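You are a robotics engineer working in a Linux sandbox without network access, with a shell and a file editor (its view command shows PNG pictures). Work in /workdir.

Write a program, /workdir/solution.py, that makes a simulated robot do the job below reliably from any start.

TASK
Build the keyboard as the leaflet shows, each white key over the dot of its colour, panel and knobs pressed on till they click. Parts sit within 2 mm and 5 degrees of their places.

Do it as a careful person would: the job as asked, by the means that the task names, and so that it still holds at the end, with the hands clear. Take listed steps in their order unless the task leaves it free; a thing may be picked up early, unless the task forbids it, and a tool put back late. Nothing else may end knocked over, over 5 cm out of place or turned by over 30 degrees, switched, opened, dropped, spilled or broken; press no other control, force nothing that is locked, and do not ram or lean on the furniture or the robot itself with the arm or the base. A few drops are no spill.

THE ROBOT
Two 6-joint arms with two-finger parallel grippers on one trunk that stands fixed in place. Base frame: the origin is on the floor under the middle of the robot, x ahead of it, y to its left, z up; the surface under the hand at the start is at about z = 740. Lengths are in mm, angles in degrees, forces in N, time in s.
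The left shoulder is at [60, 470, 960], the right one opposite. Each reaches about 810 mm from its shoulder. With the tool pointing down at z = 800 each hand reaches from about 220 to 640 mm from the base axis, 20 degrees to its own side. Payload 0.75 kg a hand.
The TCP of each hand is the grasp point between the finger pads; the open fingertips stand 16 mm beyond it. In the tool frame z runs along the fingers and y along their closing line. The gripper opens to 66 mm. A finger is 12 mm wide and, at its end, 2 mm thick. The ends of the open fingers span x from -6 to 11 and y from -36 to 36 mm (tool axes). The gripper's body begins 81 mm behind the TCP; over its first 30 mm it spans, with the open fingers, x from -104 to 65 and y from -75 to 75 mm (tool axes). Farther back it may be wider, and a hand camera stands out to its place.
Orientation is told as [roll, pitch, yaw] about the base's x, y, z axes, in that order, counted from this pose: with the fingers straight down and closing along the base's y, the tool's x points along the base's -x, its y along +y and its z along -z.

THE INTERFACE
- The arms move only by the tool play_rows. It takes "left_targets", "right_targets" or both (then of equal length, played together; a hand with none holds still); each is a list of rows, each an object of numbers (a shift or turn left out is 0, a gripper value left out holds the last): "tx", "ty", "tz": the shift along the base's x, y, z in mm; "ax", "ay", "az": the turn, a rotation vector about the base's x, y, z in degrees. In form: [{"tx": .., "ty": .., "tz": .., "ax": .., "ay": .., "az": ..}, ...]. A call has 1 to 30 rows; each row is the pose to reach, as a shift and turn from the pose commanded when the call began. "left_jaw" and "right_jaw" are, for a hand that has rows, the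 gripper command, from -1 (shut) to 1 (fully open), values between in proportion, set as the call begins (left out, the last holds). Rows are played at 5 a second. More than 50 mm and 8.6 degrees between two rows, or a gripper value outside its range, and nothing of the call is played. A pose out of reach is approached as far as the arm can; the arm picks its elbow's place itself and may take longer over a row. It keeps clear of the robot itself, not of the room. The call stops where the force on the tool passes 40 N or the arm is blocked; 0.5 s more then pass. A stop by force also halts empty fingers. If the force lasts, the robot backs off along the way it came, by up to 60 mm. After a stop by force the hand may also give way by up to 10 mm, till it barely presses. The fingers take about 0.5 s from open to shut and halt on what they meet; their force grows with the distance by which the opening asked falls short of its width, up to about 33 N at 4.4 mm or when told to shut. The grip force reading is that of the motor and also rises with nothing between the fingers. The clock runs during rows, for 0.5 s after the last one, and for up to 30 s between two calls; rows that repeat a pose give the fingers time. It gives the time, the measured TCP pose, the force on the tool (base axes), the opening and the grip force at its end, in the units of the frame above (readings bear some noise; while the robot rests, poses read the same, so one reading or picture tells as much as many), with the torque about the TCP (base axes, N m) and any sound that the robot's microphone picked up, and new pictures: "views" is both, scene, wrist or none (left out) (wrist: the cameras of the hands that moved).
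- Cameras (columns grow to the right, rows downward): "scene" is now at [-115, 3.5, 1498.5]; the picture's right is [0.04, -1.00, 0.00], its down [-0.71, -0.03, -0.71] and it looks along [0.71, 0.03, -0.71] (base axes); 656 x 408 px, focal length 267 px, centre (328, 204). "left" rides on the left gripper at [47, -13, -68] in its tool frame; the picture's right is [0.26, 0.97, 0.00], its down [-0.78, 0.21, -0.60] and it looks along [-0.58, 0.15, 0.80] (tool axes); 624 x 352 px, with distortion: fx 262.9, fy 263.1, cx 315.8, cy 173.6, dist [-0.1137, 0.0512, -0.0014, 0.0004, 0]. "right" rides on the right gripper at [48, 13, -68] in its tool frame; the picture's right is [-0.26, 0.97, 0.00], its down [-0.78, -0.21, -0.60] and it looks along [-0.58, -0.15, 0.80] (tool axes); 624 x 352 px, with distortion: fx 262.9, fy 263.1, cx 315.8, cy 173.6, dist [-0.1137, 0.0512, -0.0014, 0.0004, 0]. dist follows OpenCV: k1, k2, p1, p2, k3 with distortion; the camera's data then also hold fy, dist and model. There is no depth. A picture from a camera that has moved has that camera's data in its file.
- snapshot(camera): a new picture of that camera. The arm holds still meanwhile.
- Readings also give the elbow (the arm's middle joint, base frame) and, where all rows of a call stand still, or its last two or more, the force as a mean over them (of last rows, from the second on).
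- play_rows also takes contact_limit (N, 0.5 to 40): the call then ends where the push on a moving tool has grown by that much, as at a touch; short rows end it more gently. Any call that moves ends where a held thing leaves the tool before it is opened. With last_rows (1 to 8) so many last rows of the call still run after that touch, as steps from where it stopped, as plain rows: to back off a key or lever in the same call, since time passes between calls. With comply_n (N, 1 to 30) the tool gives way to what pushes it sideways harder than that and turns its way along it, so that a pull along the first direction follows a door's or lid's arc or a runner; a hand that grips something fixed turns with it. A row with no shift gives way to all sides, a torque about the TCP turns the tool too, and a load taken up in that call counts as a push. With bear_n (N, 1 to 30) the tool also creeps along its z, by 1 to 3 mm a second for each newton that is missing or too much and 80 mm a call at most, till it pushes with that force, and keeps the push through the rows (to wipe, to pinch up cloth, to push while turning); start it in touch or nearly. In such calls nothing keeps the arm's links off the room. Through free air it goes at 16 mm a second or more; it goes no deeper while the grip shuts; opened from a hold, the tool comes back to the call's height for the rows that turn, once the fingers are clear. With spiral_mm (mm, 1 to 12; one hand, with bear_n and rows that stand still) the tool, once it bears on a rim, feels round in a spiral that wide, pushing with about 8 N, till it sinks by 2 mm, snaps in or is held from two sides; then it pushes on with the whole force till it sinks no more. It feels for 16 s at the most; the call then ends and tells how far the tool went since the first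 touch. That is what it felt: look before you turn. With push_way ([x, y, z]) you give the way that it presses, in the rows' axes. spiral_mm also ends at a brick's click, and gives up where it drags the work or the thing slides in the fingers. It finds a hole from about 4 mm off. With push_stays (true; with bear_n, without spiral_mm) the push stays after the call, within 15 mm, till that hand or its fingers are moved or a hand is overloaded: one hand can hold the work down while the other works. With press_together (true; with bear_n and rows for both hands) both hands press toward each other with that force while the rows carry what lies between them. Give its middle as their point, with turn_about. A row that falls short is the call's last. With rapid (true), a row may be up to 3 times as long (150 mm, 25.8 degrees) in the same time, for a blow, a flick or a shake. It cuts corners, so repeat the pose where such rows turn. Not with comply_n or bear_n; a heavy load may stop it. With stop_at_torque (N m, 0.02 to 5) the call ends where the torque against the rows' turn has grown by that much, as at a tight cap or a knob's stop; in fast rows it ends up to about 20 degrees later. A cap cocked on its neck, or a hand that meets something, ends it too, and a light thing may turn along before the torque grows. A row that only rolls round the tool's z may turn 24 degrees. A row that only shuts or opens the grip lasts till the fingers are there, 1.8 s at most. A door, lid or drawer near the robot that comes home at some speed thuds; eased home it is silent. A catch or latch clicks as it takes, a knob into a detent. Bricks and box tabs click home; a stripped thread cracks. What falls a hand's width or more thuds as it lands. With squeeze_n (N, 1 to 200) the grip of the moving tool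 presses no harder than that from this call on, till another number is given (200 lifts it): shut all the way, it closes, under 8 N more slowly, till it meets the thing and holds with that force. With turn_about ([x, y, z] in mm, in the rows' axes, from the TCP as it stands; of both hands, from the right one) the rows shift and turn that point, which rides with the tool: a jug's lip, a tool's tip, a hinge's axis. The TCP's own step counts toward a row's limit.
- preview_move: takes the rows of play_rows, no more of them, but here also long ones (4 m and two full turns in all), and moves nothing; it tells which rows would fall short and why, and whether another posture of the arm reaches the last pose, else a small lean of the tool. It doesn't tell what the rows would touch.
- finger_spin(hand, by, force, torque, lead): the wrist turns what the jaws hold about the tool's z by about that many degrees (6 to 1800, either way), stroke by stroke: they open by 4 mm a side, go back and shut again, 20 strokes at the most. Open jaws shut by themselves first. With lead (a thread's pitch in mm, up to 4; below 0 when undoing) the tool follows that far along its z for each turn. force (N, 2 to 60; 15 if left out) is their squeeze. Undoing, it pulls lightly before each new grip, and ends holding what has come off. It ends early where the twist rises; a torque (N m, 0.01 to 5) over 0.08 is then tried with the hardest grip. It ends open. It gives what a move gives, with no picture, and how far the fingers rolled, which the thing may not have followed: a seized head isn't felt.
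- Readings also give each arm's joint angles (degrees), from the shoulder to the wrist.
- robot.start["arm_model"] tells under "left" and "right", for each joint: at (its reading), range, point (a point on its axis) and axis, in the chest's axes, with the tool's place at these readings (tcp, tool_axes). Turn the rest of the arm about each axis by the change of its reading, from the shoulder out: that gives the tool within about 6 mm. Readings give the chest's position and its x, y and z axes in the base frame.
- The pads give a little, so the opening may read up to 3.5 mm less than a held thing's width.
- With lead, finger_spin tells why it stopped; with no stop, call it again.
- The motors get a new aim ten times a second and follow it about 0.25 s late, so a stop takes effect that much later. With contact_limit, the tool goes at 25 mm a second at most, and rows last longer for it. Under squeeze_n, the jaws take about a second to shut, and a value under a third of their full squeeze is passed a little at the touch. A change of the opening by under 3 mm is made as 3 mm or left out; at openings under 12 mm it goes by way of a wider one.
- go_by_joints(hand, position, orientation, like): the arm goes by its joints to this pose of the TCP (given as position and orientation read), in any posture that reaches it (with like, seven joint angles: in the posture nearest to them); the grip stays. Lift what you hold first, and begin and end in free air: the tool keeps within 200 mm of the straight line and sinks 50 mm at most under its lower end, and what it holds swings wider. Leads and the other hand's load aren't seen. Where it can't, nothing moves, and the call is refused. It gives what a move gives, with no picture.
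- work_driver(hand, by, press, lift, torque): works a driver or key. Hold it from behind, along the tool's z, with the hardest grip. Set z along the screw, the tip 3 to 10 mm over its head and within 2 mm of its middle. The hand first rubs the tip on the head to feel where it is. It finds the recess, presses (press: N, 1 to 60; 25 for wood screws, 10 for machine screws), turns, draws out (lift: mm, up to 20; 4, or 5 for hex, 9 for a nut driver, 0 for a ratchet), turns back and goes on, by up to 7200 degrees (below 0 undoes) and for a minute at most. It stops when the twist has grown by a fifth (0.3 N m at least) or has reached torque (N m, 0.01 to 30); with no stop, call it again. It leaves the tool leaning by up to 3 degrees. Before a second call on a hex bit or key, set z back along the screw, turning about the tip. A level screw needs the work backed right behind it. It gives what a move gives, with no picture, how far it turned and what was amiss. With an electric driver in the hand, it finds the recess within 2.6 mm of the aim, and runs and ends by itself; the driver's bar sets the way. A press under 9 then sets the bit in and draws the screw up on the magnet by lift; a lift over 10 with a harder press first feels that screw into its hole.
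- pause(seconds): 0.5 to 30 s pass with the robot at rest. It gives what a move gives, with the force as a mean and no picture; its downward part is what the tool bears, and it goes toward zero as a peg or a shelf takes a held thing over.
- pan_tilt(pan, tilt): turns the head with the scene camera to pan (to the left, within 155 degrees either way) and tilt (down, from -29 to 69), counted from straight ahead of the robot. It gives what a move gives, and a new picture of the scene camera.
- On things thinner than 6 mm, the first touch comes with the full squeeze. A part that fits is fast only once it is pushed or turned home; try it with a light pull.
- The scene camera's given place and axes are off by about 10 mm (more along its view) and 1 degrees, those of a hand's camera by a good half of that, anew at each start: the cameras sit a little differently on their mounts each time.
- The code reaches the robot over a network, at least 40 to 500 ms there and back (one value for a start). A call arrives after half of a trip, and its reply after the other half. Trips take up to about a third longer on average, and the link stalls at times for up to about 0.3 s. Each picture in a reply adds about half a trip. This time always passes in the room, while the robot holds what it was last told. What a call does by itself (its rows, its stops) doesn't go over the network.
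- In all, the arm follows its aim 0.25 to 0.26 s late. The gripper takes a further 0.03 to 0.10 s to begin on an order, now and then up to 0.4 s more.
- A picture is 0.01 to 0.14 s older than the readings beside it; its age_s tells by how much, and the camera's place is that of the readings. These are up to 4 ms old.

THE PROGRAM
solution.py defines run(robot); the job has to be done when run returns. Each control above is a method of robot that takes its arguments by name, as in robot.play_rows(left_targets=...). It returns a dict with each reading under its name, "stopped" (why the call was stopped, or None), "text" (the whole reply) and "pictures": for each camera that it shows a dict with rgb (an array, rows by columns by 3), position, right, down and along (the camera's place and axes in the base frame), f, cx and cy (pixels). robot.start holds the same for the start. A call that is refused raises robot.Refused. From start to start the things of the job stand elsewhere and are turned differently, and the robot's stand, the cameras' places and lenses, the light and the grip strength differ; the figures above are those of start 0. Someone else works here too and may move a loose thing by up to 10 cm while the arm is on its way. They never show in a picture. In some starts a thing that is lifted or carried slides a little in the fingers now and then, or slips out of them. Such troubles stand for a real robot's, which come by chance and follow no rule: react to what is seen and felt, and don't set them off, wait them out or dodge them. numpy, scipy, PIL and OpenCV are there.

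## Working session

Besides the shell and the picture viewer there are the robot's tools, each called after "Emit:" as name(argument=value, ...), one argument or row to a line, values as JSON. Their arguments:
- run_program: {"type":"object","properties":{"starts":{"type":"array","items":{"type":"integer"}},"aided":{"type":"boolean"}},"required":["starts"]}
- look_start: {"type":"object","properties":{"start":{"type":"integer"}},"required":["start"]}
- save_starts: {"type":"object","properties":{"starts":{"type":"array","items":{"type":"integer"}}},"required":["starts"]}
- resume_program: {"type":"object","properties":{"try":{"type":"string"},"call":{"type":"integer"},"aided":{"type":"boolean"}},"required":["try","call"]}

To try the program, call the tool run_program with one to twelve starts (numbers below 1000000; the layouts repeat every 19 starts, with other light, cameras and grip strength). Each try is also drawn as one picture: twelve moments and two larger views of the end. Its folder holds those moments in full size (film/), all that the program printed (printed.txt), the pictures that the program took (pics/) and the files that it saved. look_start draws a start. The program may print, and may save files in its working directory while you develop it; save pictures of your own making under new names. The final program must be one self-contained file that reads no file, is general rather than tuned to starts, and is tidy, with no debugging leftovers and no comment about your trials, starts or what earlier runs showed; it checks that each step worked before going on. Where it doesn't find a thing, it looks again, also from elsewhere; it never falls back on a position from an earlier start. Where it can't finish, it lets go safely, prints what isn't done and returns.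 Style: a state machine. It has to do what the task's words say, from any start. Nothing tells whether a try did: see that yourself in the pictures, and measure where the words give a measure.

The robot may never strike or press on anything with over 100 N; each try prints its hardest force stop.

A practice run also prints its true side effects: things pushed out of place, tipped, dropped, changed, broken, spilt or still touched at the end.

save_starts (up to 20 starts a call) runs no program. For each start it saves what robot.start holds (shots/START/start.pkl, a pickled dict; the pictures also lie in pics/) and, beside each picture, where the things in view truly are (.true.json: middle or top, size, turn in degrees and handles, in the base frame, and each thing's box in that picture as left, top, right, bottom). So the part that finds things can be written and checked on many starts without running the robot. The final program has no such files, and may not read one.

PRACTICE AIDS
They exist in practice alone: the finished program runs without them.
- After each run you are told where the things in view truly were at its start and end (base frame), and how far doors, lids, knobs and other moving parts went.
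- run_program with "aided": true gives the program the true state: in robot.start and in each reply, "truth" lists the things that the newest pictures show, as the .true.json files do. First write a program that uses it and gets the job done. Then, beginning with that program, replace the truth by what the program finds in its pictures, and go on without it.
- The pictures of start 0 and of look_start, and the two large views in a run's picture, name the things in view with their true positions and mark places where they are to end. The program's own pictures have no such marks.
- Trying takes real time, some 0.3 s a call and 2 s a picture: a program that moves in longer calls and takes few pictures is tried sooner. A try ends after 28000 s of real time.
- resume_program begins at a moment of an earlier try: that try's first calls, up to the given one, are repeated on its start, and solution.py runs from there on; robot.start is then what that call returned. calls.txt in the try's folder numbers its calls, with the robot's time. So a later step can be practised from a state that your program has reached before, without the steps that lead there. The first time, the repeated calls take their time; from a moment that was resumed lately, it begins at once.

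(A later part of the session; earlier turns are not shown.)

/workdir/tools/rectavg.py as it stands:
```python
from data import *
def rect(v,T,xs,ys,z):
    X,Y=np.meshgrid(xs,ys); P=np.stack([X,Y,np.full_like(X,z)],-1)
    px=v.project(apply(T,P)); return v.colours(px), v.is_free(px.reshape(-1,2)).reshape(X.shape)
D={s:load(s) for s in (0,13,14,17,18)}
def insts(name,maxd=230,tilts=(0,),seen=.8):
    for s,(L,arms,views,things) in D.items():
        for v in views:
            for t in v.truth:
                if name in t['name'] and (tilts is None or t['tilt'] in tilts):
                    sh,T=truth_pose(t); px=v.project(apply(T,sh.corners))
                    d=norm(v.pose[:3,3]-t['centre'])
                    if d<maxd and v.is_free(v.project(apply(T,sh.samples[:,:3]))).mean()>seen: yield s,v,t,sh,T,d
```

```bash
cd /workdir && cat src/80_builder.py
```

```text
# ---------------------------------------------------------------- the state machine

LOOK_AXES = np.array([turn('z', yaw) @ turn('x', roll) @ hand_axes(0, lean) for yaw in range(-180, 180, 15)
                      for roll in (-26, -13, 0, 13, 26) for lean in (-15, 0, 13, 27, 42)])
CASE_SIGHTS = ((-150, 40, 210), (-90, 10, 190), (0, -10, 190), (-30, 20, 230), (-120, 45, 150), (150, 40, 170))
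SURVEY = [(-75, 0), (-50, -165), (-50, -290), (-30, -410), (130, -410), (130, -290), (140, -165), (190, 10),
          (150, 215), (130, 335), (120, 460), (-50, 460), (-50, 335), (-60, 200)]
PECKS = [(0, 0), (0, 0), (0.9, 0), (-0.9, 0), (0, 0.9), (0, -0.9), (1.5, 0.7), (-1.5, -0.7), (-1.5, 0.7), (1.5, -0.7)]


class Load:
    """A part in the fingers. `held` is its pose in the tool's frame."""

    def __init__(self, thing, grip, tool):
        self.shape, self.sure, self.site, self.width = thing.shape, thing.sure, grip['site'], grip['width']
        self.fits, self.skewed = np.isfinite(grip['fitting']) and grip['cost'] < SKEWED, grip['cost'] >= SKEWED
        self.about_site = self.shape.moved(inv(self.site))
        seen = inv(tool) @ thing.pose @ self.site
        square = Rotation.align_vectors([(0, np.sign(seen[1, 1]), 0)], [seen[:3, 1]])[0].as_matrix()
        self.guesses = [frame(seen[:3, 3] * (1, 0, 1), square @ seen[:3, :3])] + [seen @ shift(y=-seen[1, 3] * seen[1, 1])] * int(self.skewed)
        self.held = self.guesses[0] @ inv(self.site)

    def measure(self, view, tool):
        """Finds how the part sits in the fingers, whether as it was taken or slid. Tells how sure that is."""
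        sights, turning = [(view, self.about_site, ())], 1 - 0.7 * (self.shape is KNOB)
        firm = np.array([2, 0.5, 0.6, 0.3, 1.5 * turning, 0.8]) * (1 + 2 * self.skewed)
        loose = np.array([8, 0.6, 2.5, 0.4, 8 * turning, 1]) * (1 + 2 * self.skewed)
        hold = firm * ((1, 1, 0.15, 0.3, 0.04, 1) if self.shape in (STRIP, WHEEL) and not self.skewed else 1)
        best = max((best_fit(sights, tool @ guess, hold, hold * 0.6, 6) for guess in self.guesses), key=lambda fit: fit.merit)
        if best.share < 0.75 or best.ends < 0.6:
            slid = best_fit(sights, tool @ self.guesses[0], loose, loose * 0.6, 16)
            if slid.merit > 1.2 * best.merit and slid.share > 0.45:
                best, self.guesses = slid, [inv(tool) @ slid.pose]
        self.fit = best
        if best.share > 0.35:
            self.held = inv(tool) @ best.pose @ inv(self.site)
        return best.share


class Builder:
    """Each state does one thing, checks it, and returns the state that follows."""

    def __init__(self, robot):
        self.robot, self.steps = robot, list(STEPS)
        self.arms = [Arm(robot, side) for side in ('left', 'right')]
        self.arm, self.random = self.arms[1], np.random.default_rng(0)
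        self.bench = self.case = self.thing = self.grip = self.plan = self.search = None
        self.tries = self.pecks = self.stops = 0
        self.clicked = False

    def run(self):
        state = self.calibrate
        while state is not None:
            try:
                state = state()
            except (Blocked, self.robot.Refused) as trouble:
                print('stopped:', trouble)
                self.stops += 1
                state = self.back_off if self.stops < 8 else self.give_up if self.stops < 12 else None

    @property
    def step(self):
        return self.steps[0]

    def use(self, arm):
        self.arms[1 - self.arms.index(arm)].park()
        self.arm = arm

    def look(self, target, distance, slant=5.0, along=None, arm=None, near=None, whim=0.0):
        """A view of a point from about that far and that slant, and across a given line."""
        relief, offers = Relief(self.bench), []
        for other in self.arms if arm is None else [arm]:
            tools, rays = other.looking(target, distance, LOOK_AXES)
            costs = relief.cost(other, tools, [OPEN], 35) + np.abs(np.degrees(np.arccos(-rays[:, 2])) - slant) / 12
            costs += np.abs(other.solve(tools) - (other.joints if near is None else near)).max(1) / 100 + 0.5 * (other is not self.arm)
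            costs += whim * self.random.random(len(costs))
            if along is not None:
                costs += 2 * np.abs(tools[:, :3, 1] @ along) + 3 * np.abs(rays @ along)
            offers.append((costs.min(), other, tools[costs.argmin()]))
        cost, arm, tool = min(offers, key=lambda offer: offer[0])
        if np.isinf(cost):
            return self.look(target, distance + 40, slant, along) if distance < 450 else self.arm.view()
        self.use(arm)
        arm.travel(tool, width=OPEN, rest=2, views='wrist')
        return arm.view()

    # -------- getting ready

    def calibrate(self):
        """Finds the case, and from it and the fingers how the cameras and joints really stand."""
        for arm in self.arms:
            arm.park()
        for pan, tilt in ((0, 48), (-20, 42), (20, 42), (0, 35)):
            picture = self.robot.pan_tilt(pan=pan, tilt=tilt)['pictures']['scene']
            case = spot_case(View(picture, frame(picture['position'], np.c_[picture['right'], picture['down'], picture['along']])))
            if case is not None:
                break
        else:
            return self.give_up
        calibration = Calibration(self.arms, case)
        for arm in self.arms:
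            self.use(arm)
            if not (self.find_mount(arm, case[0, 3] + 64) and self.sight_case(arm, calibration) >= 4):
                return self.give_up
        self.bench = Bench(calibration.case)
        return self.survey

    def find_mount(self, arm, x):
        for y in (330, 200, 420):
            spot = np.array([x, -y * arm.sign, MAT_Z])
            axes = hand_axes(heading(spot - arm.shoulder) - 90 * arm.sign, 10)
            arm.travel(arm.looking(spot, 230, axes)[0], width=OPEN, views='wrist')
            views = [arm.view()]
            for width in (42, 22):
                arm.grip(width, 3, views='wrist')
                views.append(arm.view())
            if fit_mount(arm, views):
                return True
        return False

    def sight_case(self, arm, calibration):
        """Looks at the case from several postures. Tells in how many it was found."""
        count = 0
        for k, (yaw, lean, distance) in enumerate(CASE_SIGHTS * 2):
            if k >= len(CASE_SIGHTS) <= count + 1:
                break
            middle = apply(calibration.case, (64, 23, 15))
            way = heading(middle - arm.shoulder)
            tools = np.array([arm.looking(middle, distance + 40 * (k >= len(CASE_SIGHTS)), turn('z', way) @ turn('y', -back)
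                                          @ hand_axes(yaw * arm.sign, lean))[0] for back in range(0, 50, 4)])
            tools = tools[arm.strain(tools, 20) < 1]
            if len(tools):
                arm.travel(tools[0], width=OPEN, rest=2, views='wrist')
                view = arm.view()
                fit = fit_case_from_afar(view, calibration.case)
                if fit.share > 0.45:
                    calibration.add(arm, view, fit)
                    calibration.solve()
                    count += 1
        return count

    def survey(self):
        for x, y in SURVEY:
            self.bench.observe(self.look(apply(self.bench.case, (x, y, 0)), 320))
        return self.next_step

    # -------- finding and taking a part

    def next_step(self):
        self.thing, self.search, self.tries, self.stops, self.bench.failed = None, None, 0, 0, []
        return self.choose if self.steps else self.finish

    def candidates(self):
        things = [thing for thing in self.bench.things if thing.shape is self.step.shape and thing.sure]
        return things or [thing for thing in self.bench.things if not thing.sure and self.step.shape in WHITE_KEYS]

    def choose(self):
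        """Picks the part and the arm. Of like parts, one that lies awkwardly goes first, while the case is still low."""
        self.tries += 1
        if self.tries > 16:
            return self.give_up
        offers = [(*Planner(self.arms, self.bench, self.step, thing).first_grip(), thing) for thing in self.candidates()]
        offers = [offer for offer in offers if np.isfinite(offer[0])]
        if not offers:
            return self.find
        _, arm, self.grip, self.thing = min(offers, key=lambda offer: (
            offer[0] - 100 * (offer[0] > SKEWED) - 5 * offer[3].rank + 0.4 * (offer[1] is not self.arm)))
        self.use(arm)
        return self.inspect

    def places_to_search(self):
        for _ in range(2):
            if self.thing is not None:
                yield from [(self.thing.middle, 300)] * 2
            yield from [(thing.middle, 200) for thing in self.candidates()]
            yield from [(place, 200) for place in self.bench.odd_places()]
            yield from [(apply(self.bench.case, (*self.random.normal(point, 25), 0)), 280) for point in SURVEY]

    def find(self):
        """Looks again: where the part was, at patches that nothing explains, then everywhere."""
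        self.search = self.search or self.places_to_search()
        for place, distance in self.search:
            self.bench.observe(self.look(place, distance, 15, whim=2))
            if self.candidates():
                return self.choose
        return self.give_up

    def inspect(self):
        """Looks at the part from the side, then from just above the grip, and measures it in both views."""
        arm, thing = self.arm, self.thing
        along = None if thing.shape is KNOB else (thing.pose @ self.grip['site'])[:3, 0]
        side = self.look(thing.middle, max(170, 1.25 * norm(thing.shape.high - thing.shape.low)), 24, along, arm,
                         arm.solve(thing.pose @ self.grip['pose']), whim=0.3 * (self.tries - 1))
        self.bench.observe(side)
        thing = min(self.candidates(), key=lambda other: norm(other.middle - self.thing.middle), default=None)
        if thing is None or norm(thing.middle - self.thing.middle) > 15 or not self.replan(thing):
            return self.choose
        relief = Relief(self.bench)
        tools = np.array([shift(z=rise) for rise in (28, 40, 55, 70)]) @ thing.pose @ self.grip['pose']
        hover = tools[np.argmin(relief.cost(arm, tools, [OPEN], MAT_LEVEL).clip(0, 9) + np.arange(4) * 0.7)]
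        arm.travel(hover, rest=2, views='wrist')
        above = arm.view()
        if not self.bench.measure(thing, side, above):
            self.bench.observe(above)
            return self.choose
        planned = thing.pose @ self.grip['pose']
        if not self.replan(thing):
            return self.choose
        if norm(untwist(inv(planned) @ thing.pose @ self.grip['pose'])[3:]) > 12:
            arm.travel(shift(z=30) @ thing.pose @ self.grip['pose'], width=self.grip['opening'])
        return self.pick

    def replan(self, thing):
        """Plans the grip anew for a thing that was seen better. Tells whether it is still this arm's job."""
        cost, arm, self.grip = Planner(self.arms, self.bench, self.step, thing).first_grip(self.arm, self.thing.pose @ self.grip['pose'])
        self.thing = thing
        return arm is self.arm and np.isfinite(cost)

    def close_on(self, arm, thing, grip):
        """Sinks onto a thing and shuts the fingers. Tells whether they hold it."""
        up = (thing.pose @ grip['site'])[:3, 2]
        start = shift(*11 * up) @ thing.pose @ grip['pose']
        arm.poise(start, -up, width=grip['opening'])
        arm.sink(start, 11, -up)
        load = Load(thing, grip, arm.tool)
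        arm.grip(0, 5)
        if grip['width'] - 5 < arm.width < grip['width'] + (8 if load.skewed else 3):
            arm.load = load
        else:
            arm.grip(grip['opening'], 3)
        return arm.load is not None

    def pick(self):
        arm, thing = self.arm, self.thing
        self.bench.failed.append(thing.pose @ self.grip['pose'])
        if self.close_on(arm, thing, self.grip):
            self.bench.take(thing)
        arm.line(shift(*32 * (thing.pose @ self.grip['site'])[:3, 2]) @ arm.tool, 8.0, learn=0, rest=2,
                 views='wrist' if arm.load else 'none')
        if arm.load is None:
            return self.choose
        arm.load.measure(arm.view(), arm.tool)
        return self.carry

    # -------- with a part in the fingers

    def planner(self):
        load = self.arm.load
        return Planner(self.arms, self.bench, self.step, Thing(load.shape, self.arm.tool @ load.held, 1, load.sure))

    def carry(self):
        """Decides where the part goes from this grip: to its place, to a better spot, or to the other hand."""
        arm, load = self.arm, self.arm.load
        if arm.width < load.width - 5:
            return self.lost
        planner, grip = self.planner(), inv(load.held)
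        if load.fits and load.sure and load.shape is self.step.shape:
            cost, slot, release = planner.placings(arm, grip[None], np.array([load.width]))[0]
            if np.isfinite(cost):
                self.plan = self.step.slots[int(slot)], release
                return self.approach
        self.plan = planner.staging(arm, grip, load.width, *planner.good_spots())[1]
        if self.plan is not None:
            return self.stage
        upright = load.site[2, 2] > 0.7
        if not upright or not load.skewed:
            cost, *self.plan = planner.hand_over(arm, grip, load.width)
            if np.isfinite(cost):
                return self.hand_over
        self.plan = planner.staging(arm, grip, load.width, *planner.any_spots(inv(frame((0, 0, 0), load.site[:3, :3]))))[1]
        return self.give_up if self.plan is None else self.stage

    def stage(self):
        """Lays the part on the mat, to be taken again."""
        arm, load = self.arm, self.arm.load
        above = shift(z=4) @ self.plan @ inv(load.held)
        arm.poise(above, lead=arm.route(shift(z=20) @ above))
        if arm.width < load.width - 5:
            return self.lost
        arm.sink(above, 4)
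        self.let_go(arm, 12)
        self.thing = Thing(load.shape, self.plan, 0.75, load.sure, 200)
        self.bench.things.append(self.thing)
        arm.line(shift(z=30) @ arm.tool, learn=0)
        return self.choose

    def let_go(self, arm, gap):
        arm.grip(min(arm.load.width + gap, OPEN), 3)
        arm.load = None

    def hand_over(self):
        giver, taker = self.arm, self.arms[1 - self.arms.index(self.arm)]
        load, (pose, grip) = giver.load, self.plan
        giver.travel(pose @ inv(load.held), rest=2, views='wrist')
        if giver.width < load.width - 5:
            return self.lost
        load.measure(giver.view(), giver.tool)
        pose = giver.tool @ load.held
        ready = shift(*35 * (pose @ grip['site'])[:3, 2]) @ pose @ grip['pose']
        afar = ready @ shift(z=-70) if np.isfinite(taker.strain(ready @ shift(z=-70), 0)) else ready
        taker.follow(taker.route(afar) + taker.straight(afar, ready, 15.0), rest=2, width=OPEN * 0.7, views='wrist')
        view = taker.view()
        giver.mask_fingers(view)
        fit = best_fit([(view, load.shape, ())], pose, (3, 3, 3, 2, 2, 2), (2, 2, 2, 1, 1, 1), 10)
        if not self.close_on(taker, Thing(load.shape, fit.pose if fit.share > 0.4 else pose, 1, load.sure, square=False), grip):
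            taker.line(ready)
            taker.line(afar)
            taker.park()
            self.tries += 2
            return self.carry if self.tries < 16 else self.give_up
        self.let_go(giver, 12)
        giver.line(giver.tool @ shift(z=-70))
        self.use(taker)
        taker.grip(0, 1, views='wrist')
        taker.load.fits = False
        taker.load.measure(taker.view(), taker.tool)
        return self.carry

    def lost(self):
        """The part has left the fingers: it is looked for under the hand and along the way."""
        self.thing = Thing(self.arm.load.shape, shift(*self.arm.tool[:2, 3], MAT_Z), 0)
        self.arm.load, self.search = None, None
        return self.find

    # -------- fitting a part

    def goal(self, height, aside=(0, 0)):
        return self.case @ shift(*aside) @ self.plan[0] @ shift(z=height) @ inv(self.arm.load.held)

    def sight(self):
        """Measures the held part and the case in one picture. Tells whether both were found."""
        arm, view = self.arm, self.arm.view()
        share = arm.load.measure(view, arm.tool)
        case = self.bench.fit_case(view, self.case, [(arm.load.shape, arm.tool @ arm.load.held)])
        self.case = self.case if case is None else case
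        return share > 0.35 and case is not None

    def approach(self):
        arm, self.case, self.pecks = self.arm, self.bench.case, 0
        arm.travel(self.goal(self.step.entry + 10), rest=2, views='wrist')
        if arm.width < arm.load.width - 5:
            return self.lost
        self.sight()
        return self.peck

    def peck(self):
        """Lowers the part onto its pins; the depth that it reaches tells whether they went in."""
        arm, step, load = self.arm, self.step, self.arm.load
        cost, _, release = self.planner().placings(arm, inv(load.held)[None], np.array([load.width]))[0]
        if np.isinf(cost) or self.pecks == len(PECKS):
            load.fits = False
            return self.carry
        goal = self.goal(step.entry, PECKS[self.pecks])
        arm.poise(goal)
        arm.sink(goal, step.entry - release, views='wrist')
        self.pecks += 1
        if arm.width < load.width - 5:
            return self.lost
        self.sight()
        aside, rise = seating(step.shape, inv(self.case @ self.plan[0]) @ arm.tool @ load.held)
        if rise < step.meet - 2 and aside < 2:
            return self.release
        arm.line(shift(z=step.entry - rise + 12) @ arm.tool, 6.0, learn=0)
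        return self.peck

    def release(self):
        arm, self.clicked = self.arm, False
        if self.step.shape is KNOB:
            self.clicked = self.bear(arm, arm.tool)
        self.let_go(arm, 7)
        arm.line(shift(z=32) @ arm.tool, 8.0, learn=0)
        return self.press if self.step.shape is PANEL else self.check

    def bear(self, arm, tool):
        """Presses harder and harder till something clicks. Tells whether it did."""
        for force in (6, 12, 18, 24, 30):
            arm.press(tool, force)
            if arm.heard('click'):
                break
        clicked = arm.heard('click')
        arm.press(arm.tool, 0)
        return clicked

    def press(self):
        """Presses the part home with the shut fingertips."""
        step, slot = self.step, self.case @ self.plan[0]
        relief = Relief(self.bench)
        for x, y in PRESS_POINTS.get(step.shape, [step.shape.middle[:2]]):
            point = apply(slot, (x, y, step.shape.high[2]))
            leans = np.array([hand_axes(yaw, lean) for yaw in range(0, 360, 15) for lean in range(0, 43, 7)])
            tools = shift(*point) @ leans @ shift(0.6, 0, -TIP[2])
            costs = [relief.cost(arm, shift(z=1) @ tools, [0], MAT_LEVEL) + 4 * (1 + tools[:, 2, 2]) + (arm is not self.arm)
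                     + np.abs(arm.solve(tools) - arm.joints).max(1) / 150 + arm.solve(tools)[:, 1].clip(58) / 4 for arm in self.arms]
            which, k = np.unravel_index(np.argmin(costs), np.shape(costs))
            arm, above = self.arms[which], shift(z=step.meet) @ tools[k]
            self.use(arm)
            arm.poise(above, lead=arm.route(shift(z=20) @ above), width=0)
            arm.sink(above, step.meet)
            self.clicked = self.bear(arm, arm.tool) or self.clicked
            arm.line(shift(z=30) @ arm.tool, 8.0, learn=0)
        return self.check

    def check(self):
        """Looks whether the part sits in its place."""
        step, slot = self.step, self.plan[0]
        self.arm.grip(OPEN, 3, views='wrist')
        view = self.arm.view()
        case = self.bench.fit_case(view, self.case, [(step.shape, self.case @ slot)])
        case = self.case if case is None else case
        fit = best_fit([(view, step.shape, self.bench.surroundings(case))], case @ slot,
                       freedom(step.shape, slot, 1.5, 4, 2, 1.5), freedom(step.shape, slot, 0.7, 2.5, 1, 0.5), 8)
        aside, rise = seating(step.shape, inv(case @ slot) @ fit.pose)
        self.verdict = fit.share, aside, rise
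        self.bench.install(step.shape, slot)
        print(self.steps.pop(0).name, 'is in its place')
        return self.next_step

    # -------- ending

    def back_off(self):
        """After a stop: up and away from whatever was met."""
        arm = self.arm
        if self.bench is None:
            return self.calibrate
        if arm.load is not None and arm.width < arm.load.width - 5:
            return self.lost
        arm.line(arm.lifted(arm.tool), learn=0)
        return self.choose if arm.load is None else self.carry

    def give_up(self):
        print('not done:', ', '.join(step.name for step in self.steps))
        arm, load = self.arm, self.arm.load
        if load is not None:
            planner = self.planner()
            self.plan = planner.staging(arm, inv(load.held), load.width, *planner.any_spots(inv(frame((0, 0, 0), load.site[:3, :3]))))[1]
            if self.plan is not None:
                self.stage()
        return self.finish

    def finish(self):
        for arm in sorted(self.arms, key=lambda arm: arm is not self.arm):
            arm.park()


def run(robot):
    Builder(robot).run()
```

```bash
cd /workdir && cat exp/pre.py exp/dev.py exp/sub.py tools/build.sh tools/ed.py; head -c 600 exp/cals.py; ls tools exp runs
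```

```text
import pickle, builtins
np.set_printoptions(linewidth=200,suppress=True,precision=2)
def print(*a):
    with open('out.txt','a') as f: builtins.print(*a,file=f)

# ======== development wrapper
import io, time, traceback, types, base64, zlib
NAMES=['red','orange','yellow','green','teal','blue','purple','pink']
KNOWN={'strip':STRIP,'black':BLACK_KEY,'wheel':WHEEL,'panel':PANEL,'knob':KNOB,**dict(zip(NAMES,WHITE_KEYS))}
def nm(shape): return next((k for k,v in KNOWN.items() if v is shape),'?')
REG={**KNOWN,**{'stand'+nm(k):v for k,v in STANDS.items()},**{'step%d'%i:s for i,s in enumerate(STEPS)}}
RID={id(v):k for k,v in REG.items()}
CLS={c.__name__:c for c in list(globals().values()) if isinstance(c,type) and c.__module__==Builder.__module__}
class Pk(pickle.Pickler):
    def persistent_id(self,o):
        if id(o) in RID: return ('reg',RID[id(o)])
        if isinstance(o,Spy): return ('robot',)
        if isinstance(o,types.GeneratorType): return ('none',)
        if isinstance(o,type) and CLS.get(o.__name__) is o: return ('cls',o.__name__)
        if isinstance(o,dict) and 'pictures' in o and 'text' in o: return ('reply',)
        if isinstance(o,Shape) and getattr(o,'_src',None): return ('moved',o._src[0],o._src[1].tolist())
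        if isinstance(o,View): return ('none',)
class Up(pickle.Unpickler):
    def persistent_load(self,p):
        if p[0]=='reg': return REG[p[1]]
        if p[0]=='robot': return self.robot
        if p[0]=='cls': return CLS[p[1]]
        if p[0]=='reply': return self.robot.start
        if p[0]=='moved': return REG[p[1]].moved(np.array(p[2]))
def dumps(o):
    f=io.BytesIO(); Pk(f).dump(o); return f.getvalue()
def loads(b,robot):
    u=Up(io.BytesIO(b)); u.robot=robot; return u.load()
_moved=Shape.moved
def moved(self,pose):
    o=_moved(self,pose); o._src=(RID[id(self)],pose.copy()) if id(self) in RID else None; return o
Shape.moved=moved
def slim(rep):
    s=dict(rep); s['pictures']={c:{k:v for k,v in p.items() if k!='rgb'} for c,p in rep.get('pictures',{}).items()}; return s
class Spy:
    def __init__(self,robot):
        self._r=robot; self.start=robot.start; self.Refused=robot.Refused; self.calls=[('start',{},slim(robot.start))]; self.t=robot.start['t']
    @property
    def n(self): return len(self.calls)-1
    def __getattr__(self,name):
        f=getattr(self._r,name)
        def g(**kw):
            try: rep=f(**kw)
            except self.Refused as e:
                self.calls.append((name,kw,str(e))); raise
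            self.calls.append((name,kw,slim(rep))); self.t=rep.get('t',self.t)
            odd=[l for l in rep['text'].split('\n') if any(w in l.lower() for w in ('sound','click','thud','heard','stopped','short','slid','left the'))]
            if odd: print('   !!',self.n,' | '.join(odd)[:300])
            return rep
        return g
SPY=[None]; VIEWS=[]; STATES=[]
def hook(cls,name,after,before=None):
    f=getattr(cls,name)
    def g(self,*a,**k):
        pre=before(self,*a,**k) if before else None
        r=f(self,*a,**k); after(self,r,pre,*a,**k); return r
    g.__name__=name; setattr(cls,name,g)
def fm(x,p=1): return np.array2string(np.asarray(x,float),precision=p,floatmode='fixed',separator=' ').replace('\n','')
def _v(self,r,pre):
    r.n=SPY[0].n; r.side=self.side; VIEWS.append((r.n,self.side,r.pose,self.tool,self.width))
hook(Arm,'view',_v)
hook(Load,'measure',lambda s,r,pre,view,tool,*a,**k: print('    held',view.n,'share %.2f'%r,'change',fm(untwist(inv(pre@s.site)@s.held@s.site))),lambda s,*a,**k: s.held.copy())
hook(Bench,'fit_case',lambda s,r,pre,view,guess,*a,**k: print('    case',view.n,None if r is None else fm(untwist(inv(guess)@r),2)))
hook(Bench,'measure',lambda s,r,pre,thing,side,above: print('    measure',side.n,above.n,r,nm(thing.shape),fm(untwist(inv(pre)@thing.pose)),'at',fm(untwist(inv(s.case)@thing.pose))),lambda s,thing,*a: thing.pose.copy())
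def listing(b): return ' '.join('%s%s(%.0f,%.0f q%.2f)'%(nm(t.shape),'' if t.sure else '?',*apply(inv(b.case),t.middle)[:2],t.quality) for t in b.things)
hook(Bench,'observe',lambda s,r,pre,view,*a,**k: print('    observe',view.n,view.side,'gone:',[nm(t.shape) for t in pre if not any(o.shape is t.shape and norm(o.middle-t.middle)<8 for o in s.things)],'new:',[(nm(t.shape)+'?'*(not t.sure),round(float(t.quality),2)) for t in s.things if not any(o.shape is t.shape and norm(o.middle-t.middle)<8 for o in pre)]),lambda s,*a,**k:list(s.things))
hook(Calibration,'add',lambda s,r,pre,arm,view,fit: print('    cal',view.n,arm.side,'%.2f'%fit.share))
hook(Arm,'press',lambda s,r,pre,tool,force,**k: print('    press',SPY[0].n,force,'F',s.reply[s.side+'_contact_force'],'moved',fm(apply(s.tool,TIP)-apply(tool,TIP),2),'dq',fm(s.joints-s.solve(tool),2),'cmd',fm(s.inverse(s.aim)-s.joints-s.sag(s.joints)-s.trim,2)))
hook(Arm,'grip',lambda s,r,pre,width,*a,**k: print('    grip',SPY[0].n,'%.1f'%width,'->',s.width,s.reply[s.side+'_finger_force']))
hook(Arm,'sink',lambda s,r,pre,tool,drop=0.0,down=DOWNWARD,*a,**k: print('    sink',SPY[0].n,'drop %.1f'%drop,'miss',fm(apply(s.tool,TIP)-apply(tool,TIP)-np.multiply(down,drop),2),fm(untwist(inv(tool)@s.tool)[3:]),'q',fm(s.joints,0),'F',s.reply[s.side+'_contact_force']))
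_seating=seating
def seating(shape,pose):
    r=_seating(shape,pose); print('    seating aside %.2f rise %.2f'%r,fm(untwist(pose),2)); return r
def watch(name):
    f=getattr(Builder,name)
    def g(self):
        STATES.append((name,SPY[0].n,dumps(self)))
        print('%s call %d t=%.0f cpu=%.0f'%(name.upper(),SPY[0].n,SPY[0].t,time.process_time()),self.arm.side,self.steps[0].name if self.steps else '')
        r=f(self)
        if name in ('survey',): print('   ',listing(self.bench))
        if name in ('choose','inspect') and r.__name__ in ('inspect','pick'):
            g_=self.grip; print('    ->',self.arm.side,nm(self.thing.shape),fm(untwist(inv(self.bench.case)@self.thing.pose),0),'cost %.1f fit %.1f'%(g_['cost'],g_['fitting']),'site',fm(g_['site'][:3,3]),'lean %.0f'%np.degrees(np.arccos(-(self.thing.pose@g_['pose'])[2,2])),'open %.0f'%g_['opening'])
        if name in ('next_step',): save()
        return r
    g.__name__=name; setattr(Builder,name,g)
for _n in 'calibrate survey next_step choose find inspect pick drag carry stage hand_over lost approach peck release press check mend review back_off give_up finish'.split():
    if hasattr(Builder,_n): watch(_n)
def save():
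    if type(SPY[0]._r).__name__!='Fake': pickle.dump(dict(calls=SPY[0].calls,views=VIEWS,states=STATES),open('log.pkl','wb'))
def start_key(robot): return round(robot.start['right_position'][0]+robot.start['left_position'][1])
def run(robot):
    spy=SPY[0]=Spy(robot)
    try:
        b=setup(spy) if 'setup' in globals() else None
        (b or Builder(spy)).run()
    except Exception:
        print(traceback.format_exc()); builtins.print('CRASH',traceback.format_exc()[-600:])
    finally:
        print('END call %d t=%.0f cpu=%.0f'%(spy.n,spy.t,time.process_time())); save()
def setup(robot):
    k=start_key(robot); st=CALS[min(CALS,key=lambda c:abs(c-k))][0]
    want={0:None,13:('strip','wheel','panel','knob'),14:('wheel','teal','black key 1','black key 2'),17:('panel','knob 1','pink','black'),18:('yellow','black key 3','wheel')}[st]
    b=Builder(robot)
    if want is None: return b
    _,case,arms=precal(robot); b.arms=arms; b.arm=arms[1]
    b.steps=[s for w in want for s in STEPS if w in s.name]
    def calibrate():
        for a in b.arms: a.park()
        b.bench=Bench(case); return b.survey
    Builder.calibrate=lambda self: calibrate()
    return b
#!/bin/bash
# build.sh [experiment file]: joins src (and an experiment) into solution.py
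cd /workdir; cat src/*.py $1 > solution.py; python3 -m py_compile solution.py && wc -l solution.py
import os; os.chdir('/workdir')
A,C,F,P,B,V,D,S,K='src/40_arm.py','src/50_calibration.py','src/60_finding.py','src/70_planning.py','src/80_builder.py','src/30_views.py','exp/dev.py','src/20_shapes.py','src/25_parts.py'
def sub(path,old,new,count=1):
    s=open(path).read(); assert s.count(old)>=1,(path,old); open(path,'w').write(s.replace(old,new,count))
def cut(path,start,end,new):
    s=open(path).read(); i=s.index(start); j=s.index(end,i); open(path,'w').write(s[:i]+new+s[j:])
CALS={
458:(0,[[0.999981, 0.0061, -0.000331, 393.374999], [-0.0061, 0.999981, -0.000827, -134.028463], [0.000326, 0.000829, 1.0, 760.461459], [0.0, 0.0, 0.0, 1.0]],{'left': [[1.367789, 0.139686, -0.588627, -2.834322, -1.157698, -1.279836], [[0.999949, -0.000306, 0.010117, -0.559115], [0.000343, 0.999993, -0.003597, 0.226227], [-0.010116, 0.0036, 0.999942, -0.071878], [0.0, 0.0, 0.0, 1.0]], [[0.25362, -0.771291, -0.583769, 48.894448], [0.967276, 0.206794, 0.147014, -9.982636], [0.007329, -0.601952, 0.798499, -69.018827], [0.0, 0.0, 0.0, 1.0]]], 'right': [[-1.004472, -0.274867, 0.055814, 1.85014exp:
cals.py
collect.py
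dev.py
peck.py
pos.py
pre.py
slack.py
sub.py

runs:
002_start1
003_start0
004_start0
005_start13
006_start0
007_start0
008_start0
008_start1
008_start2
008_start3
009_start0
010_start0
010_start13
010_start14
010_start17
010_start18
010_start9
011_start0
011_start13
011_start14
011_start17
011_start18
012_start0
013_start0
013_start14
013_start18
014_start0
014_start13
014_start14
014_start17
014_start18
015_start0
015_start13
015_start14
015_start17
015_start18
016_start0
016_start13
016_start14
017_start0
017_start13
017_start14
017_start17
017_start18

tools:
ba0.py
ba1.py
ba2.py
base.py
brief.py
build.sh
data.py
det.py
det2.py
ed.py
edge.py
fing.py
fing2.py
fing3.py
fing4.py
held.py
held2.py
kin0.py
lib.py
pfit.py
pics.py
plan.py
rect.py
rectavg.py
replay.py
t.py
t2.py
tab.py
tab2.py
up.py
```

```bash
cd /workdir && cat tools/lib.py tools/replay.py tools/pics.py tools/brief.py tools/plan.py tools/held.py tools/held2.py; tail -c 700 exp/cals.py
```

```text
import glob,pickle,sys,os,time,json
_src=''.join(open(f).read() for f in sorted(glob.glob('/workdir/src/*.py')) if os.path.basename(f)<os.environ.get('UPTO','99'))
open('/workdir/v/_all.py','w').write(_src)
exec(compile(_src,'/workdir/v/_all.py','exec'))
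np.set_printoptions(linewidth=200,suppress=True,precision=2)
def show(view,items=(),sc=2,crop=None,gamma=1):
    """items: (shape,pose[,blockers])"""
    im=np.clip(view.rgb,0,255); im=(255*(im/255)**gamma).astype(np.uint8)
    im=np.ascontiguousarray(im[...,::-1]); im[view.free==0]=im[view.free==0]*.7+[60,0,0]
    im=cv2.resize(im,None,fx=sc,fy=sc,interpolation=cv2.INTER_CUBIC)
    for it in items:
        p,_,b=view.visible(*it)
        for q,bb in zip(view.project(apply(it[1],p)),b):
            cv2.circle(im,tuple(np.round(((q+.5)*sc-.5)*16).astype(int)),14,(0,0,255) if bb.any() else (0,255,255),-1,cv2.LINE_AA,4)
    if crop is not None:
        l,t,r,b=[int(max(0,c*sc)) for c in crop]; im=im[t:b,l:r]
    return im
def montage(ims,cols,out='/workdir/v/a.png'):
    h=max(i.shape[0] for i in ims); w=max(i.shape[1] for i in ims); rows=-(-len(ims)//cols)
    M=np.zeros((rows*h,min(cols,len(ims))*w,3),np.uint8)
    for k,i in enumerate(ims):
        if i.ndim==2: i=np.dstack([i]*3)
        M[k//cols*h:k//cols*h+i.shape[0],k%cols*w:k%cols*w+i.shape[1]]=i
    cv2.imwrite(out,M)
def plot(t,y,title='',size=(560,250)):
    w,h=size; im=np.full((h,w,3),255,np.uint8); y=np.asarray(y,float).reshape(len(t),-1); t=np.asarray(t,float)
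    lo,hi=y.min(),y.max(); X=lambda v:(40+(v-t.min())/(np.ptp(t)+1e-9)*(w-50)); Y=lambda v:(h-15-(v-lo)/(hi-lo+1e-9)*(h-35))
    st=10**np.floor(np.log10((hi-lo)/2+1e-9)); st*= 5 if (hi-lo)/st>15 else 2 if (hi-lo)/st>8 else 1
    for g in np.arange(np.ceil(lo/st),hi/st+.01)*st:
        cv2.line(im,(40,int(Y(g))),(w,int(Y(g))),(200,200,200)); cv2.putText(im,'%g'%round(g,4),(2,int(Y(g))+4),0,.35,(0,0,0))
    for k,c in zip(range(y.shape[1]),[(0,0,220),(0,160,0),(220,0,0),(0,160,220),(200,0,200),(90,90,90)]*3):
        p=np.c_[X(t),Y(y[:,k])].astype(np.int32); cv2.polylines(im,[p],False,c,1,cv2.LINE_AA)
        for q in p: cv2.circle(im,tuple(q),2,c,-1)
    cv2.putText(im,title,(50,12),0,.45,(0,0,0)); return im
"""Offline replay: R=Run('runs/014_start0'); b,name=R.state(k); getattr(b,name)()"""
from lib import *
import builtins
exec(compile(open('/workdir/exp/dev.py').read(),'/workdir/exp/dev.py','exec'))
class Refused(Exception): pass
class End(Exception): pass
class Fake:
    replay=1; Refused=Refused
    def __init__(self,run,n): self.run,self.k=run,n; self.start=run.reply(n)
    def __getattr__(self,name):
        def g(**kw):
            self.k+=1
            if self.k>=len(self.run.calls) or self.run.calls[self.k][0]!=name: raise End()
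            if isinstance(self.run.calls[self.k][2],str): raise Refused(self.run.calls[self.k][2])
            return self.run.reply(self.k)
        return g
class Run:
    def __init__(self,d):
        self.d=d if d[0]=='/' else '/workdir/runs/'+d; self.__dict__.update(pickle.load(open(self.d+'/log.pkl','rb')))
        self.files={}
        for c in ('left','right','scene'):
            ns=[n for n,x in enumerate(self.calls) if not isinstance(x[2],str) and c in x[2]['pictures']]
            fs=sorted(glob.glob(self.d+'/pics/*_%s.png'%c),key=lambda f:int(os.path.basename(f).split('_')[0]))
            if len(ns)!=len(fs): builtins.print('pictures',c,len(ns),len(fs))
            self.files.update({(n,c):f for n,f in zip(ns,fs)})
    def reply(self,n):
        r=dict(self.calls[n][2]); r['pictures']={c:dict(p,rgb=cv2.imread(self.files[n,c])[...,::-1].copy()) for c,p in r['pictures'].items() if (n,c) in self.files}
        return r
    def state(self,call,name=None):
        nme,n,blob=[s for s in self.states if s[1]<=call and (name is None or s[0]==name)][-1]
        spy=SPY[0]=Spy(Fake(self,n)); spy.calls=self.calls[:n+1]
        return loads(blob,spy),nme
    def view(self,n):
        _,side,pose,tool,width=[v for v in self.views if v[0]==n][-1]
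        v=View(self.reply(n)['pictures'][side],pose); v.n,v.side,v.tool,v.width=n,side,tool,width
        fingers=np.zeros_like(v.free)
        for hull in FINGER_HULLS:
            for points in both_fingers(hull,width): fill_hull(fingers,v.project(apply(tool,points)),1)
        v.free[cv2.dilate(fingers,np.ones((9,9),np.uint8))>0]=0
        return v
    def after(self,n):
        nme,k,blob=next(s for s in self.states if s[1]>=n)
        return loads(blob,Spy(Fake(self,0)))
    def pic(self,n,sc=1.0,case=True,things=False,gamma=.8,crop=None,fingers=False):
        v=self.view(n); b=self.after(n); a=b.arms[v.side=='right']; items=[]
        if a.load is not None: items.append((a.load.shape,v.tool@a.load.held))
        if case and b.bench is not None:
            c=b.case if b.case is not None else b.bench.case; sur=b.bench.surroundings(c)
            items+= [(s,p,[x for x in sur if x[0] is not s]+items[:a.load is not None]) for s,p in sur]
        if things: items+=[(t.shape,t.pose) for t in b.bench.things]
        if fingers: v.free=v.inside; items.append((FingerOutline(v.width),v.tool))
        im=show(v,items,sc=sc,gamma=gamma,crop=crop); cv2.putText(im,str(n),(5,18),0,.6,(0,255,0),2); return im
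say=builtins.print
def quiet(): globals()['print']=lambda *a:None
from replay import *
# pics.py run n1,n2 [scale] [cols] [flags t=things f=fingers n=no case] [crop l,t,r,b]
a=sys.argv; R=Run(a[1]); fl=a[5] if len(a)>5 else ''
montage([R.pic(int(n),float(a[3]) if len(a)>3 else 1.0,'n' not in fl,'t' in fl,.55 if 'g' in fl else .8,eval(a[6]) if len(a)>6 else None,'f' in fl) for n in a[2].split(',')],int(a[4]) if len(a)>4 else 3)
import sys,re
# brief.py run [from call] [to call]: compact log
t=open('/workdir/runs/%s/out.txt'%sys.argv[1]).read().split('\n'); lo=int(sys.argv[2]) if len(sys.argv)>2 else 0; hi=int(sys.argv[3]) if len(sys.argv)>3 else 10**9
full=len(sys.argv)>2; n=0; line=''
for l in t:
    m=re.match(r'([A-Z_]+) call (\d+) t=(\d+)',l)
    if m: n=int(m[2])
    if not lo<=n<=hi: continue
    if full:
        l=re.sub(r' +',' ',l).replace('[ ','[').replace(' call ',' ').replace('. ',' ').replace('.]',']'); l=re.sub(r' cpu=\d+','',l)
        if l.startswith(' grip') and 'v' not in sys.argv[-1]: l=' g '+l.split()[4]
        print(l[:200]); continue
    if m:
        if m[1]=='NEXT_STEP': print(line); line='%s t=%s %s:'%(m[2],m[3],' '.join(l.split()[6:]))
        else: line+=' '+{'CHOOSE':'c','INSPECT':'i','PICK':'p'+(l.split()+['?']*3)[5][0].upper(),'CARRY':'','APPROACH':'a','PECK':'k','RELEASE':'r','CHECK':'ch'}.get(m[1],m[1]+'@'+m[2])
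    elif 'seating' in l: line+='(%.1f,%.1f)'%(float(l.split()[2]),float(l.split()[4]))
    elif '!!' in l: line+=' <'+l.strip()[3:70]+'>'
    elif l and l[0]!=' ' and 'in its place' not in l: line+=' ['+l[:90]+']'
print(re.sub(' +',' ',line))
from det import *
def layout(s):
    T=json.load(open(f'/workdir/shots/{s}/pics/000_scene.true.json'))['things']
    p=[t for t in T if 'panel' in t['name']][0]['centre']; B=Bench(shift(p[0]-184,p[1]-273,759.5))
    for t in T:
        try: sh,P=truth_pose(t)
        except KeyError: continue
        if sh is not KNOB: B.things.append(Thing(sh,P,.9))
    rng=np.random.default_rng(s)
    while sum(t.shape is KNOB for t in B.things)<3:
        P=B.case@shift(rng.uniform(0,150),rng.uniform(-330,-130),-10.5)
        if Relief(B).room(apply(P,np.c_[circle(0,0,22,12),np.zeros(12)])).min()>0: B.things.append(Thing(KNOB,P,.9))
    return B
class R: start=pickle.load(open('/workdir/shots/0/start.pkl','rb'))
arms=[Arm(R,k) for k in ('left','right')]
if __name__=='__main__':
  for s in map(int,sys.argv[1].split(',')):
    B=layout(s); out=[]; t0=time.time()
    for st in STEPS:
        c=[t for t in B.things if t.shape is st.shape]
        if not c: out.append(st.name[:3]+' none'); B.fitted.append(st.shape.moved(st.slots[0])); continue
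        res=[(Planner(arms,B,st,t).first_grip(),t) for t in c]; (cost,arm,g),t=min(res,key=lambda r:r[0][0])
        fit=''.join(a.side[0] for a,gr in Planner(arms,B,st,t).fitting if len(gr))
        out.append(f"{st.name[:3]} {arm.side[0] if arm else '-'}{cost:.0f}>{fit.upper()}")
        B.things.remove(t); B.fitted.append(st.shape.moved(st.slots[0]))
        if t.shape in STANDS: B.stands.append((STANDS[t.shape],t.pose))
    print(s,B.case[:2,3].astype(int),round(time.time()-t0),' '.join(out))
"""collects (run, call, shape name, site, prior guess) of all picks"""
from replay import *
import builtins
out=[]
quiet()
keep=Load.measure
for d in sys.argv[1:]:
    R=Run(d)
    for name,n,blob in R.states:
        if name!='pick': continue
        try:
            b,_=R.state(n,'pick'); got=[]
            Load.measure=lambda s,view,tool,*a,**k: got.append((view.n,s)) or 0
            b.pick()
        except Exception as e: builtins.print(d,n,repr(e)); continue
        for k,L in got:
            later=[v[0] for v in R.views if v[0]>k and v[0]<next((s[1] for s in R.states if s[1]>k and s[0] in('release','stage','hand_over','lost','choose')),1e9)+1]
            out.append((d,[k]+later,nm(L.shape),L.site,L.guesses,L.skewed,b.arm.side))
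pickle.dump(out,open('/workdir/v/held.pkl','wb')); builtins.print(len(out))
from replay import *
import builtins
quiet()
runs={}; ims=[]; res={}
want=sys.argv[1].split(',')
for d,ns,name,site,guesses,skewed,side in pickle.load(open('/workdir/v/held.pkl','rb')):
    kind='white' if name in NAMES else name
    if kind not in want: continue
    R=runs.setdefault(d,None) or runs.__setitem__(d,Run(d)) or runs[d]
    L=Load.__new__(Load); L.shape=KNOWN[name]; L.site=site; L.guesses=list(guesses); L.skewed=skewed; L.about_site=L.shape.moved(inv(site)); L.held=guesses[0]@inv(site)
    if hasattr(L,'prepare'): L.prepare()
    line='%s %3d %-6s %s x%3.0f'%(d[2:3]+d[9:],ns[0],name,side[0],site[0,3])
    for n in ns[:2]:
        v=R.view(n); s=L.measure(v,v.tool); ch=untwist(inv(guesses[0])@L.held@site); res.setdefault(kind,[]).append(np.r_[ch,s])
        line+=' | %.2f %.2f g%.2f %s'%(s,L.fit.ends,L.fit.glare,fm(ch))
        if len(sys.argv)>2 and str(n) in sys.argv[2].split(','): ims.append(show(v,[(L.shape,v.tool@L.held)],sc=2,gamma=.7,crop=(200,0,450,376)))
    if len(sys.argv)<3: builtins.print(line)
for k,r in res.items(): r=np.array(r); builtins.print(k,len(r),'mean',r.mean(0),'sd',r.std(0))
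if ims: montage(ims,4)
','pink']
GAUGE={0:(2,-2),13:(9.6,3.7),14:(6,.7),17:(-2.4,1.3),18:(1.7,-.2)}
def truth_pose(t,st):
    n=t['name'].split()[0]
    sh=WHITE_KEYS[NAMES.index(n)] if n in NAMES else dict(black=BLACK_KEY,contact=STRIP,control=PANEL,modulation=WHEEL,ribbed=KNOB)[n]
    return sh,shift(*GAUGE[st])@shift(*t['centre'])@turn('z',t['yaw']+90)@shift(*-sh.middle)@shift(z=-1.5*(n=='contact'))
def multi(sights,T,spread,n=10,jit=(3.5,3.5,1,.3,.3,1.5)):
    rng=np.random.default_rng(0); best=None; c=shift(*sights[0][1].middle)
    for k in range(n):
        f=Fit(sights,T,spread,(5,3,2,2),T@c@twist(rng.normal(size=6)*jit*bool(k))@inv(c))
        if best is None or f.count>best.count: best=f
    return best
```

```bash
cd /workdir/tools && cat det2.py pfit.py; cat det.py | head -60; for r in 017_start0 017_start13 017_start14 017_start17 017_start18; do echo == $r; python3 brief.py $r | cut -c1-420; done
```

```text
from det import *
def report(B,things,s):
    out=[]; used=set()
    for f in B.things:
        c=[t for t in things if name(f.shape) in t['name']]
        t=min(c,key=lambda t:norm(f.middle-np.array(t['centre'])-(*GAUGE[s],0)),default=None)
        e=f.middle-np.array(t['centre'])-(*GAUGE[s],0) if t else f.middle*0
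        dy=(heading(f.pose[:3,0])-t['yaw']-90+180)%360-180 if t and f.shape not in(KNOB,) else 0
        out.append(f"{name(f.shape)}{'' if f.sure else '?'} {f.quality:.2f}"+(f" !{np.round(e)}" if norm(e)>6 else '')+(f" T{angle_between(f.pose[:3,2],(0,0,1)):.0f}" if f.pose[2,2]<.99 else '')+(f' Y{dy:.0f}' if abs(dy)>5 else ''))
    print(s,len(B.things),'; '.join(out),'| hints',len(B.hints))
for s in map(int,sys.argv[1].split(',')):
    L,arms,views,things=load(s); B=Bench(L['cal']['case'])
    for tags in (('survey',),('cal',),None):
        t0=time.time(); n=0
        for v in views:
            if (v.tag in tags if tags else v.tag not in('survey','cal','finger')): B.observe(v); n+=1
        print(tags,n,round(time.time()-t0,1),end=' '); report(B,things,s)
from rectavg import *
def multi(v,sh,T,spread,n=14,jit=(3.5,3.5,1,.3,.3,1.5)):
    rng=np.random.default_rng(0); best=None
    for k in range(n):
        c=shift(*sh.middle)
        f=Fit([(v,sh,())],T,spread,(5,3,2,2),T@c@twist(rng.normal(size=6)*jit*bool(k))@inv(c))
        if best is None or f.count>best.count: best=f
    return best
def pfit(make,theta,items,spread=(4,4,1.5,.5,.5,3),iters=4,hold=3.,minshare=.4,window=2):
    """items: (view,key,guess); make(theta,key)->Shape"""
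    names=list(theta); x=np.array([theta[k] for k in names],float); x0=x.copy()
    for it in range(iters):
        cache={}
        def shapes(key):
            if key not in cache:
                b=make(dict(zip(names,x)),key); J=[]
                for i in range(len(x)):
                    for e in (.003,-.003):
                        y=x.copy(); y[i]+=e; o=make(dict(zip(names,y)),key)
                        if o.samples.shape==b.samples.shape and np.abs(o.samples-b.samples)[:,:3].max()<.1: J.append((o.samples-b.samples)[:,:3]/e); break
                    else: J.append(np.zeros((len(b.samples),3)))
                cache[key]=b,np.array(J)
            return cache[key]
        H=np.eye(len(x))/hold**2; g=(x-x0)/hold**2; shares=[]; out=[]
        for v,key,T in items:
            sh,J=shapes(key); f=multi(v,sh,T,spread); out.append((v,sh,f))
            if f.share<minshare: continue
            shares.append(f.share)
            p,px,ac,w=v.edges(sh,f.pose,window); err,sl=f.misfit(v,p,px,ac)
            idx=np.argmin(norm(p[:,None]-sh.samples[None,:,:3]),1)
            A=np.einsum('knd,nd->nk',J[:,idx],sl[:,:3]); t=w[:,0]/(1+(err/.7)**2)
            B=np.linalg.inv(sl.T@(sl*t[:,None])+np.diag(1/np.array(spread)**2.)/4); C=A.T@(sl*t[:,None])
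            H+=A.T@(A*t[:,None])-C@B@C.T; g+=A.T@(t*err)-C@B@(sl.T@(t*err)+untwist(inv(T)@f.pose)/np.array(spread)**2/4)
        x-=np.linalg.solve(H,g)
        print(len(shares),'of',len(items),round(np.mean(shares),2),' '.join(f'{n}={a:.2f}' for n,a in zip(names,x)))
    print('sd',np.sqrt(np.diag(np.linalg.inv(H))))
    return out
from data import *
GAUGE={0:(2,-2),13:(9.6,3.7),14:(6,.7),17:(-2.4,1.3),18:(1.7,-.2)}
ALL=WHITE_KEYS+[BLACK_KEY,STRIP,PANEL,WHEEL,KNOB]; NM=NAMES+['black','contact','control','modul','knob']
def name(sh): return NM[ALL.index(sh)]
if __name__=='__main__':
  for s in map(int,sys.argv[1].split(',')):
    L,arms,views,things=load(s); case=L['cal']['case']; ims=[]
    def wanted(p):
        p=apply(inv(case),p); return (p[...,0]>-165)&(p[...,0]<255)&(abs(p[...,1])<600)
    for k,v in enumerate(views):
        if v.tag in ('cal','finger') or (v.tag=='survey')!=(os.environ.get('C') is None): continue
        t0=time.time(); S=Search(v,[(CASE_HULL,case)],wanted); F=S.find(ALL); out=[]
        for f in F:
            c=[t for t in things if name(f.shape) in t['name']]
            e=min([f.middle-np.array(t['centre'])-(*GAUGE[s],0) for t in c],key=norm,default=f.middle*0)
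            out.append(f"{name(f.shape)}{'' if f.sure else '?'} {f.quality:.2f}"+(f" !{np.round(e)}" if norm(e)>5 else '')+(f" T{angle_between(f.pose[:3,2],(0,0,1)):.0f}" if f.pose[2,2]<.99 else ''))
        print(s,k,v.tag[:4],round(time.time()-t0,1),'; '.join(out),'| hints',len(S.hints))
        ims.append(show(v,[(f.shape,f.pose) for f in F],sc=.9))
        if len(sys.argv)>2: ims[-1]=np.uint8(np.dstack([S.dark*S.open,S.light*S.open,S.light*S.open])*127+128)
    montage(ims,3)
== 017_start0
 CALIBRATE@0 SURVEY@24
39 t=176 contact strip: c i pR  a k(1.4,4.4) r ch(1.2,-0.8)
52 t=216 red key: c i pL  a k(3.5,22.6) k(3.4,23.7) k  STAGE@66 c i pR  a k(0.8,5.3) r ch(0.2,-0.2)
84 t=315 orange key: c i pR  a k(0.3,2.3) r ch(0.4,-0.2)
96 t=351 yellow key: c i pR  STAGE@103 c i pR  a k(0.5,1.8) r ch(0.5,-0.3)
120 t=428 green key: c i pR  a k(0.9,12.3) k(2.0,16.9) k(1.9,16.6) k(0.7,9.2) r ch(0.3,-0.2)
141 t=482 teal key: c i pL  STAGE@148 c i pR  a k(0.6,1.4) r ch(0.6,-0.2)
166 t=570 blue key: c i pR  a k(0.1,3.3) r ch(0.2,-0.3)
181 t=624 purple key: c i pR <184 right hand out of reach, approached as far as the arm can: row > [stopped: out of reach] BACK_OFF@184 c i pR  a k(0.4,3.0) r ch(0.5,-0.3)
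197 t=666 pink key: c i pR  STAGE@203 c i pR  STAGE@214 c i pR  STAGE@224 c i pR  STAGE@234 c i pR  STAGE@244 <245 stopped in row 7 (right hand): the held thing left the tool; th> [stopped: stopped in row 7 (right hand): the held thing left the tool; the commanded pose i] BACK_OFF@245 LOST@245 FIND@245 c i c FIND@248 c i pR  STAGE@255 c i pR  STAGE@265 c i pR  STAGE@275 c i pR  STAGE@285 c i pR  STAGE@295 c i pR  STA
347 t=1091 black key 1: c i pL  a k(0.8,2.8) r ch(2.5,28.7)
360 t=1133 black key 2: c i pL  STAGE@367 c i pR  a k(1.1,4.8) r ch(1.6,4.1)
384 t=1211 black key 3: c i pL  STAGE@391 c i pR  a k(7.2,18.4) k(0.8,2.0) r ch(2.9,10.0)
412 t=1306 black key 4: c i pL STAGE@419 c i pR <428 right hand out of reach, approached as far as the arm can: row > [stopped: out of reach] BACK_OFF@428 c i <431 right hand out of reach, approached as far as the arm can: row > [stopped: out of reach] BACK_OFF@431 c i <434 right hand out of reach, approached as far as the arm can: row > [stopped: out of reach] BACK_OFF@434 c i <437 right hand out of reach, approache
== 017_start13
 SURVEY@2
17 t=86 contact strip: c i pR a k(0.5,6.4) k(3.0,6.4) k(0.7,6.5) k(1.1,6.6) k(1.4,6.4) k(1.4,6.6) k(6.3,23.5) k(3.5,19.4) k(1.3,18.0) k(5.1,20.6) k STAGE@56 c i pR a k(8.0,23.9) k(4.5,6.9) k(2.2,6.6) k(3.0,23.8) k(5.1,24.1) k(5.4,25.6) k(4.7,22.8) k(1.3,14.9) k(0.9,13.8) k(3.8,14.1) k HAND_OVER@102 HAND_OVER@113 STAGE@124 c i pR a k(8.8,19.7) k(7.2,20.4) k(8.9,20.3) k(2.0,15.4) k(2.3,15.3) k(2.0,15.9) k(2.9,15.4) k(0
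== 017_start14
 SURVEY@2
17 t=76 wheel: c i c i pR  STAGE@26 c i pL  a k(1.2,6.4) r ch(0.6,2.6)
44 t=160 teal key: c i pL  HAND_OVER@51  STAGE@62 c i pR  a k(0.3,4.8) r ch(0.2,-0.1)
80 t=279 black key 1: c i pL  a k(0.5,1.6) r ch(2.7,-6.1)
95 t=322 black key 2: c i pL  a k(0.9,2.7) r ch(0.6,-2.1)
108 t=358 : FINISH@108 END@109
== 017_start17
 SURVEY@2
17 t=79 panel: c i pL STAGE@26 c i pR a k(4.9,20.7) k(5.6,20.9) k(5.5,21.3) k(6.1,21.4) k(5.7,21.2) k(4.2,21.1) k(10.5,21.2) k(3.5,21.3) k(1.4,21.2) k(4.9,21.2) k STAGE@74 c i pR a k(4.0,20.9) k(3.7,20.9) k(7.6,21.4) k(6.0,21.3) k(5.8,21.3) k(10.4,21.2) k(6.2,21.3) k(6.0,21.3) k(3.8,21.4) k(5.8,21.4) k STAGE@120 c i pR a k(1.4,5.0) r PRESS@137 <143 heard: snap> <144 stopped in row 3 (right hand): the force on the too
== 017_start18
 SURVEY@2
17 t=78 yellow key: c i pL HAND_OVER@23 HAND_OVER@34 HAND_OVER@45 HAND_OVER@56 HAND_OVER@65 HAND_OVER@74 HAND_OVER@83 HAND_OVER@92 GIVE_UP@101 [not done: yellow key, black key 3, wheel] STAGE@101 FINISH@105 END@106
```

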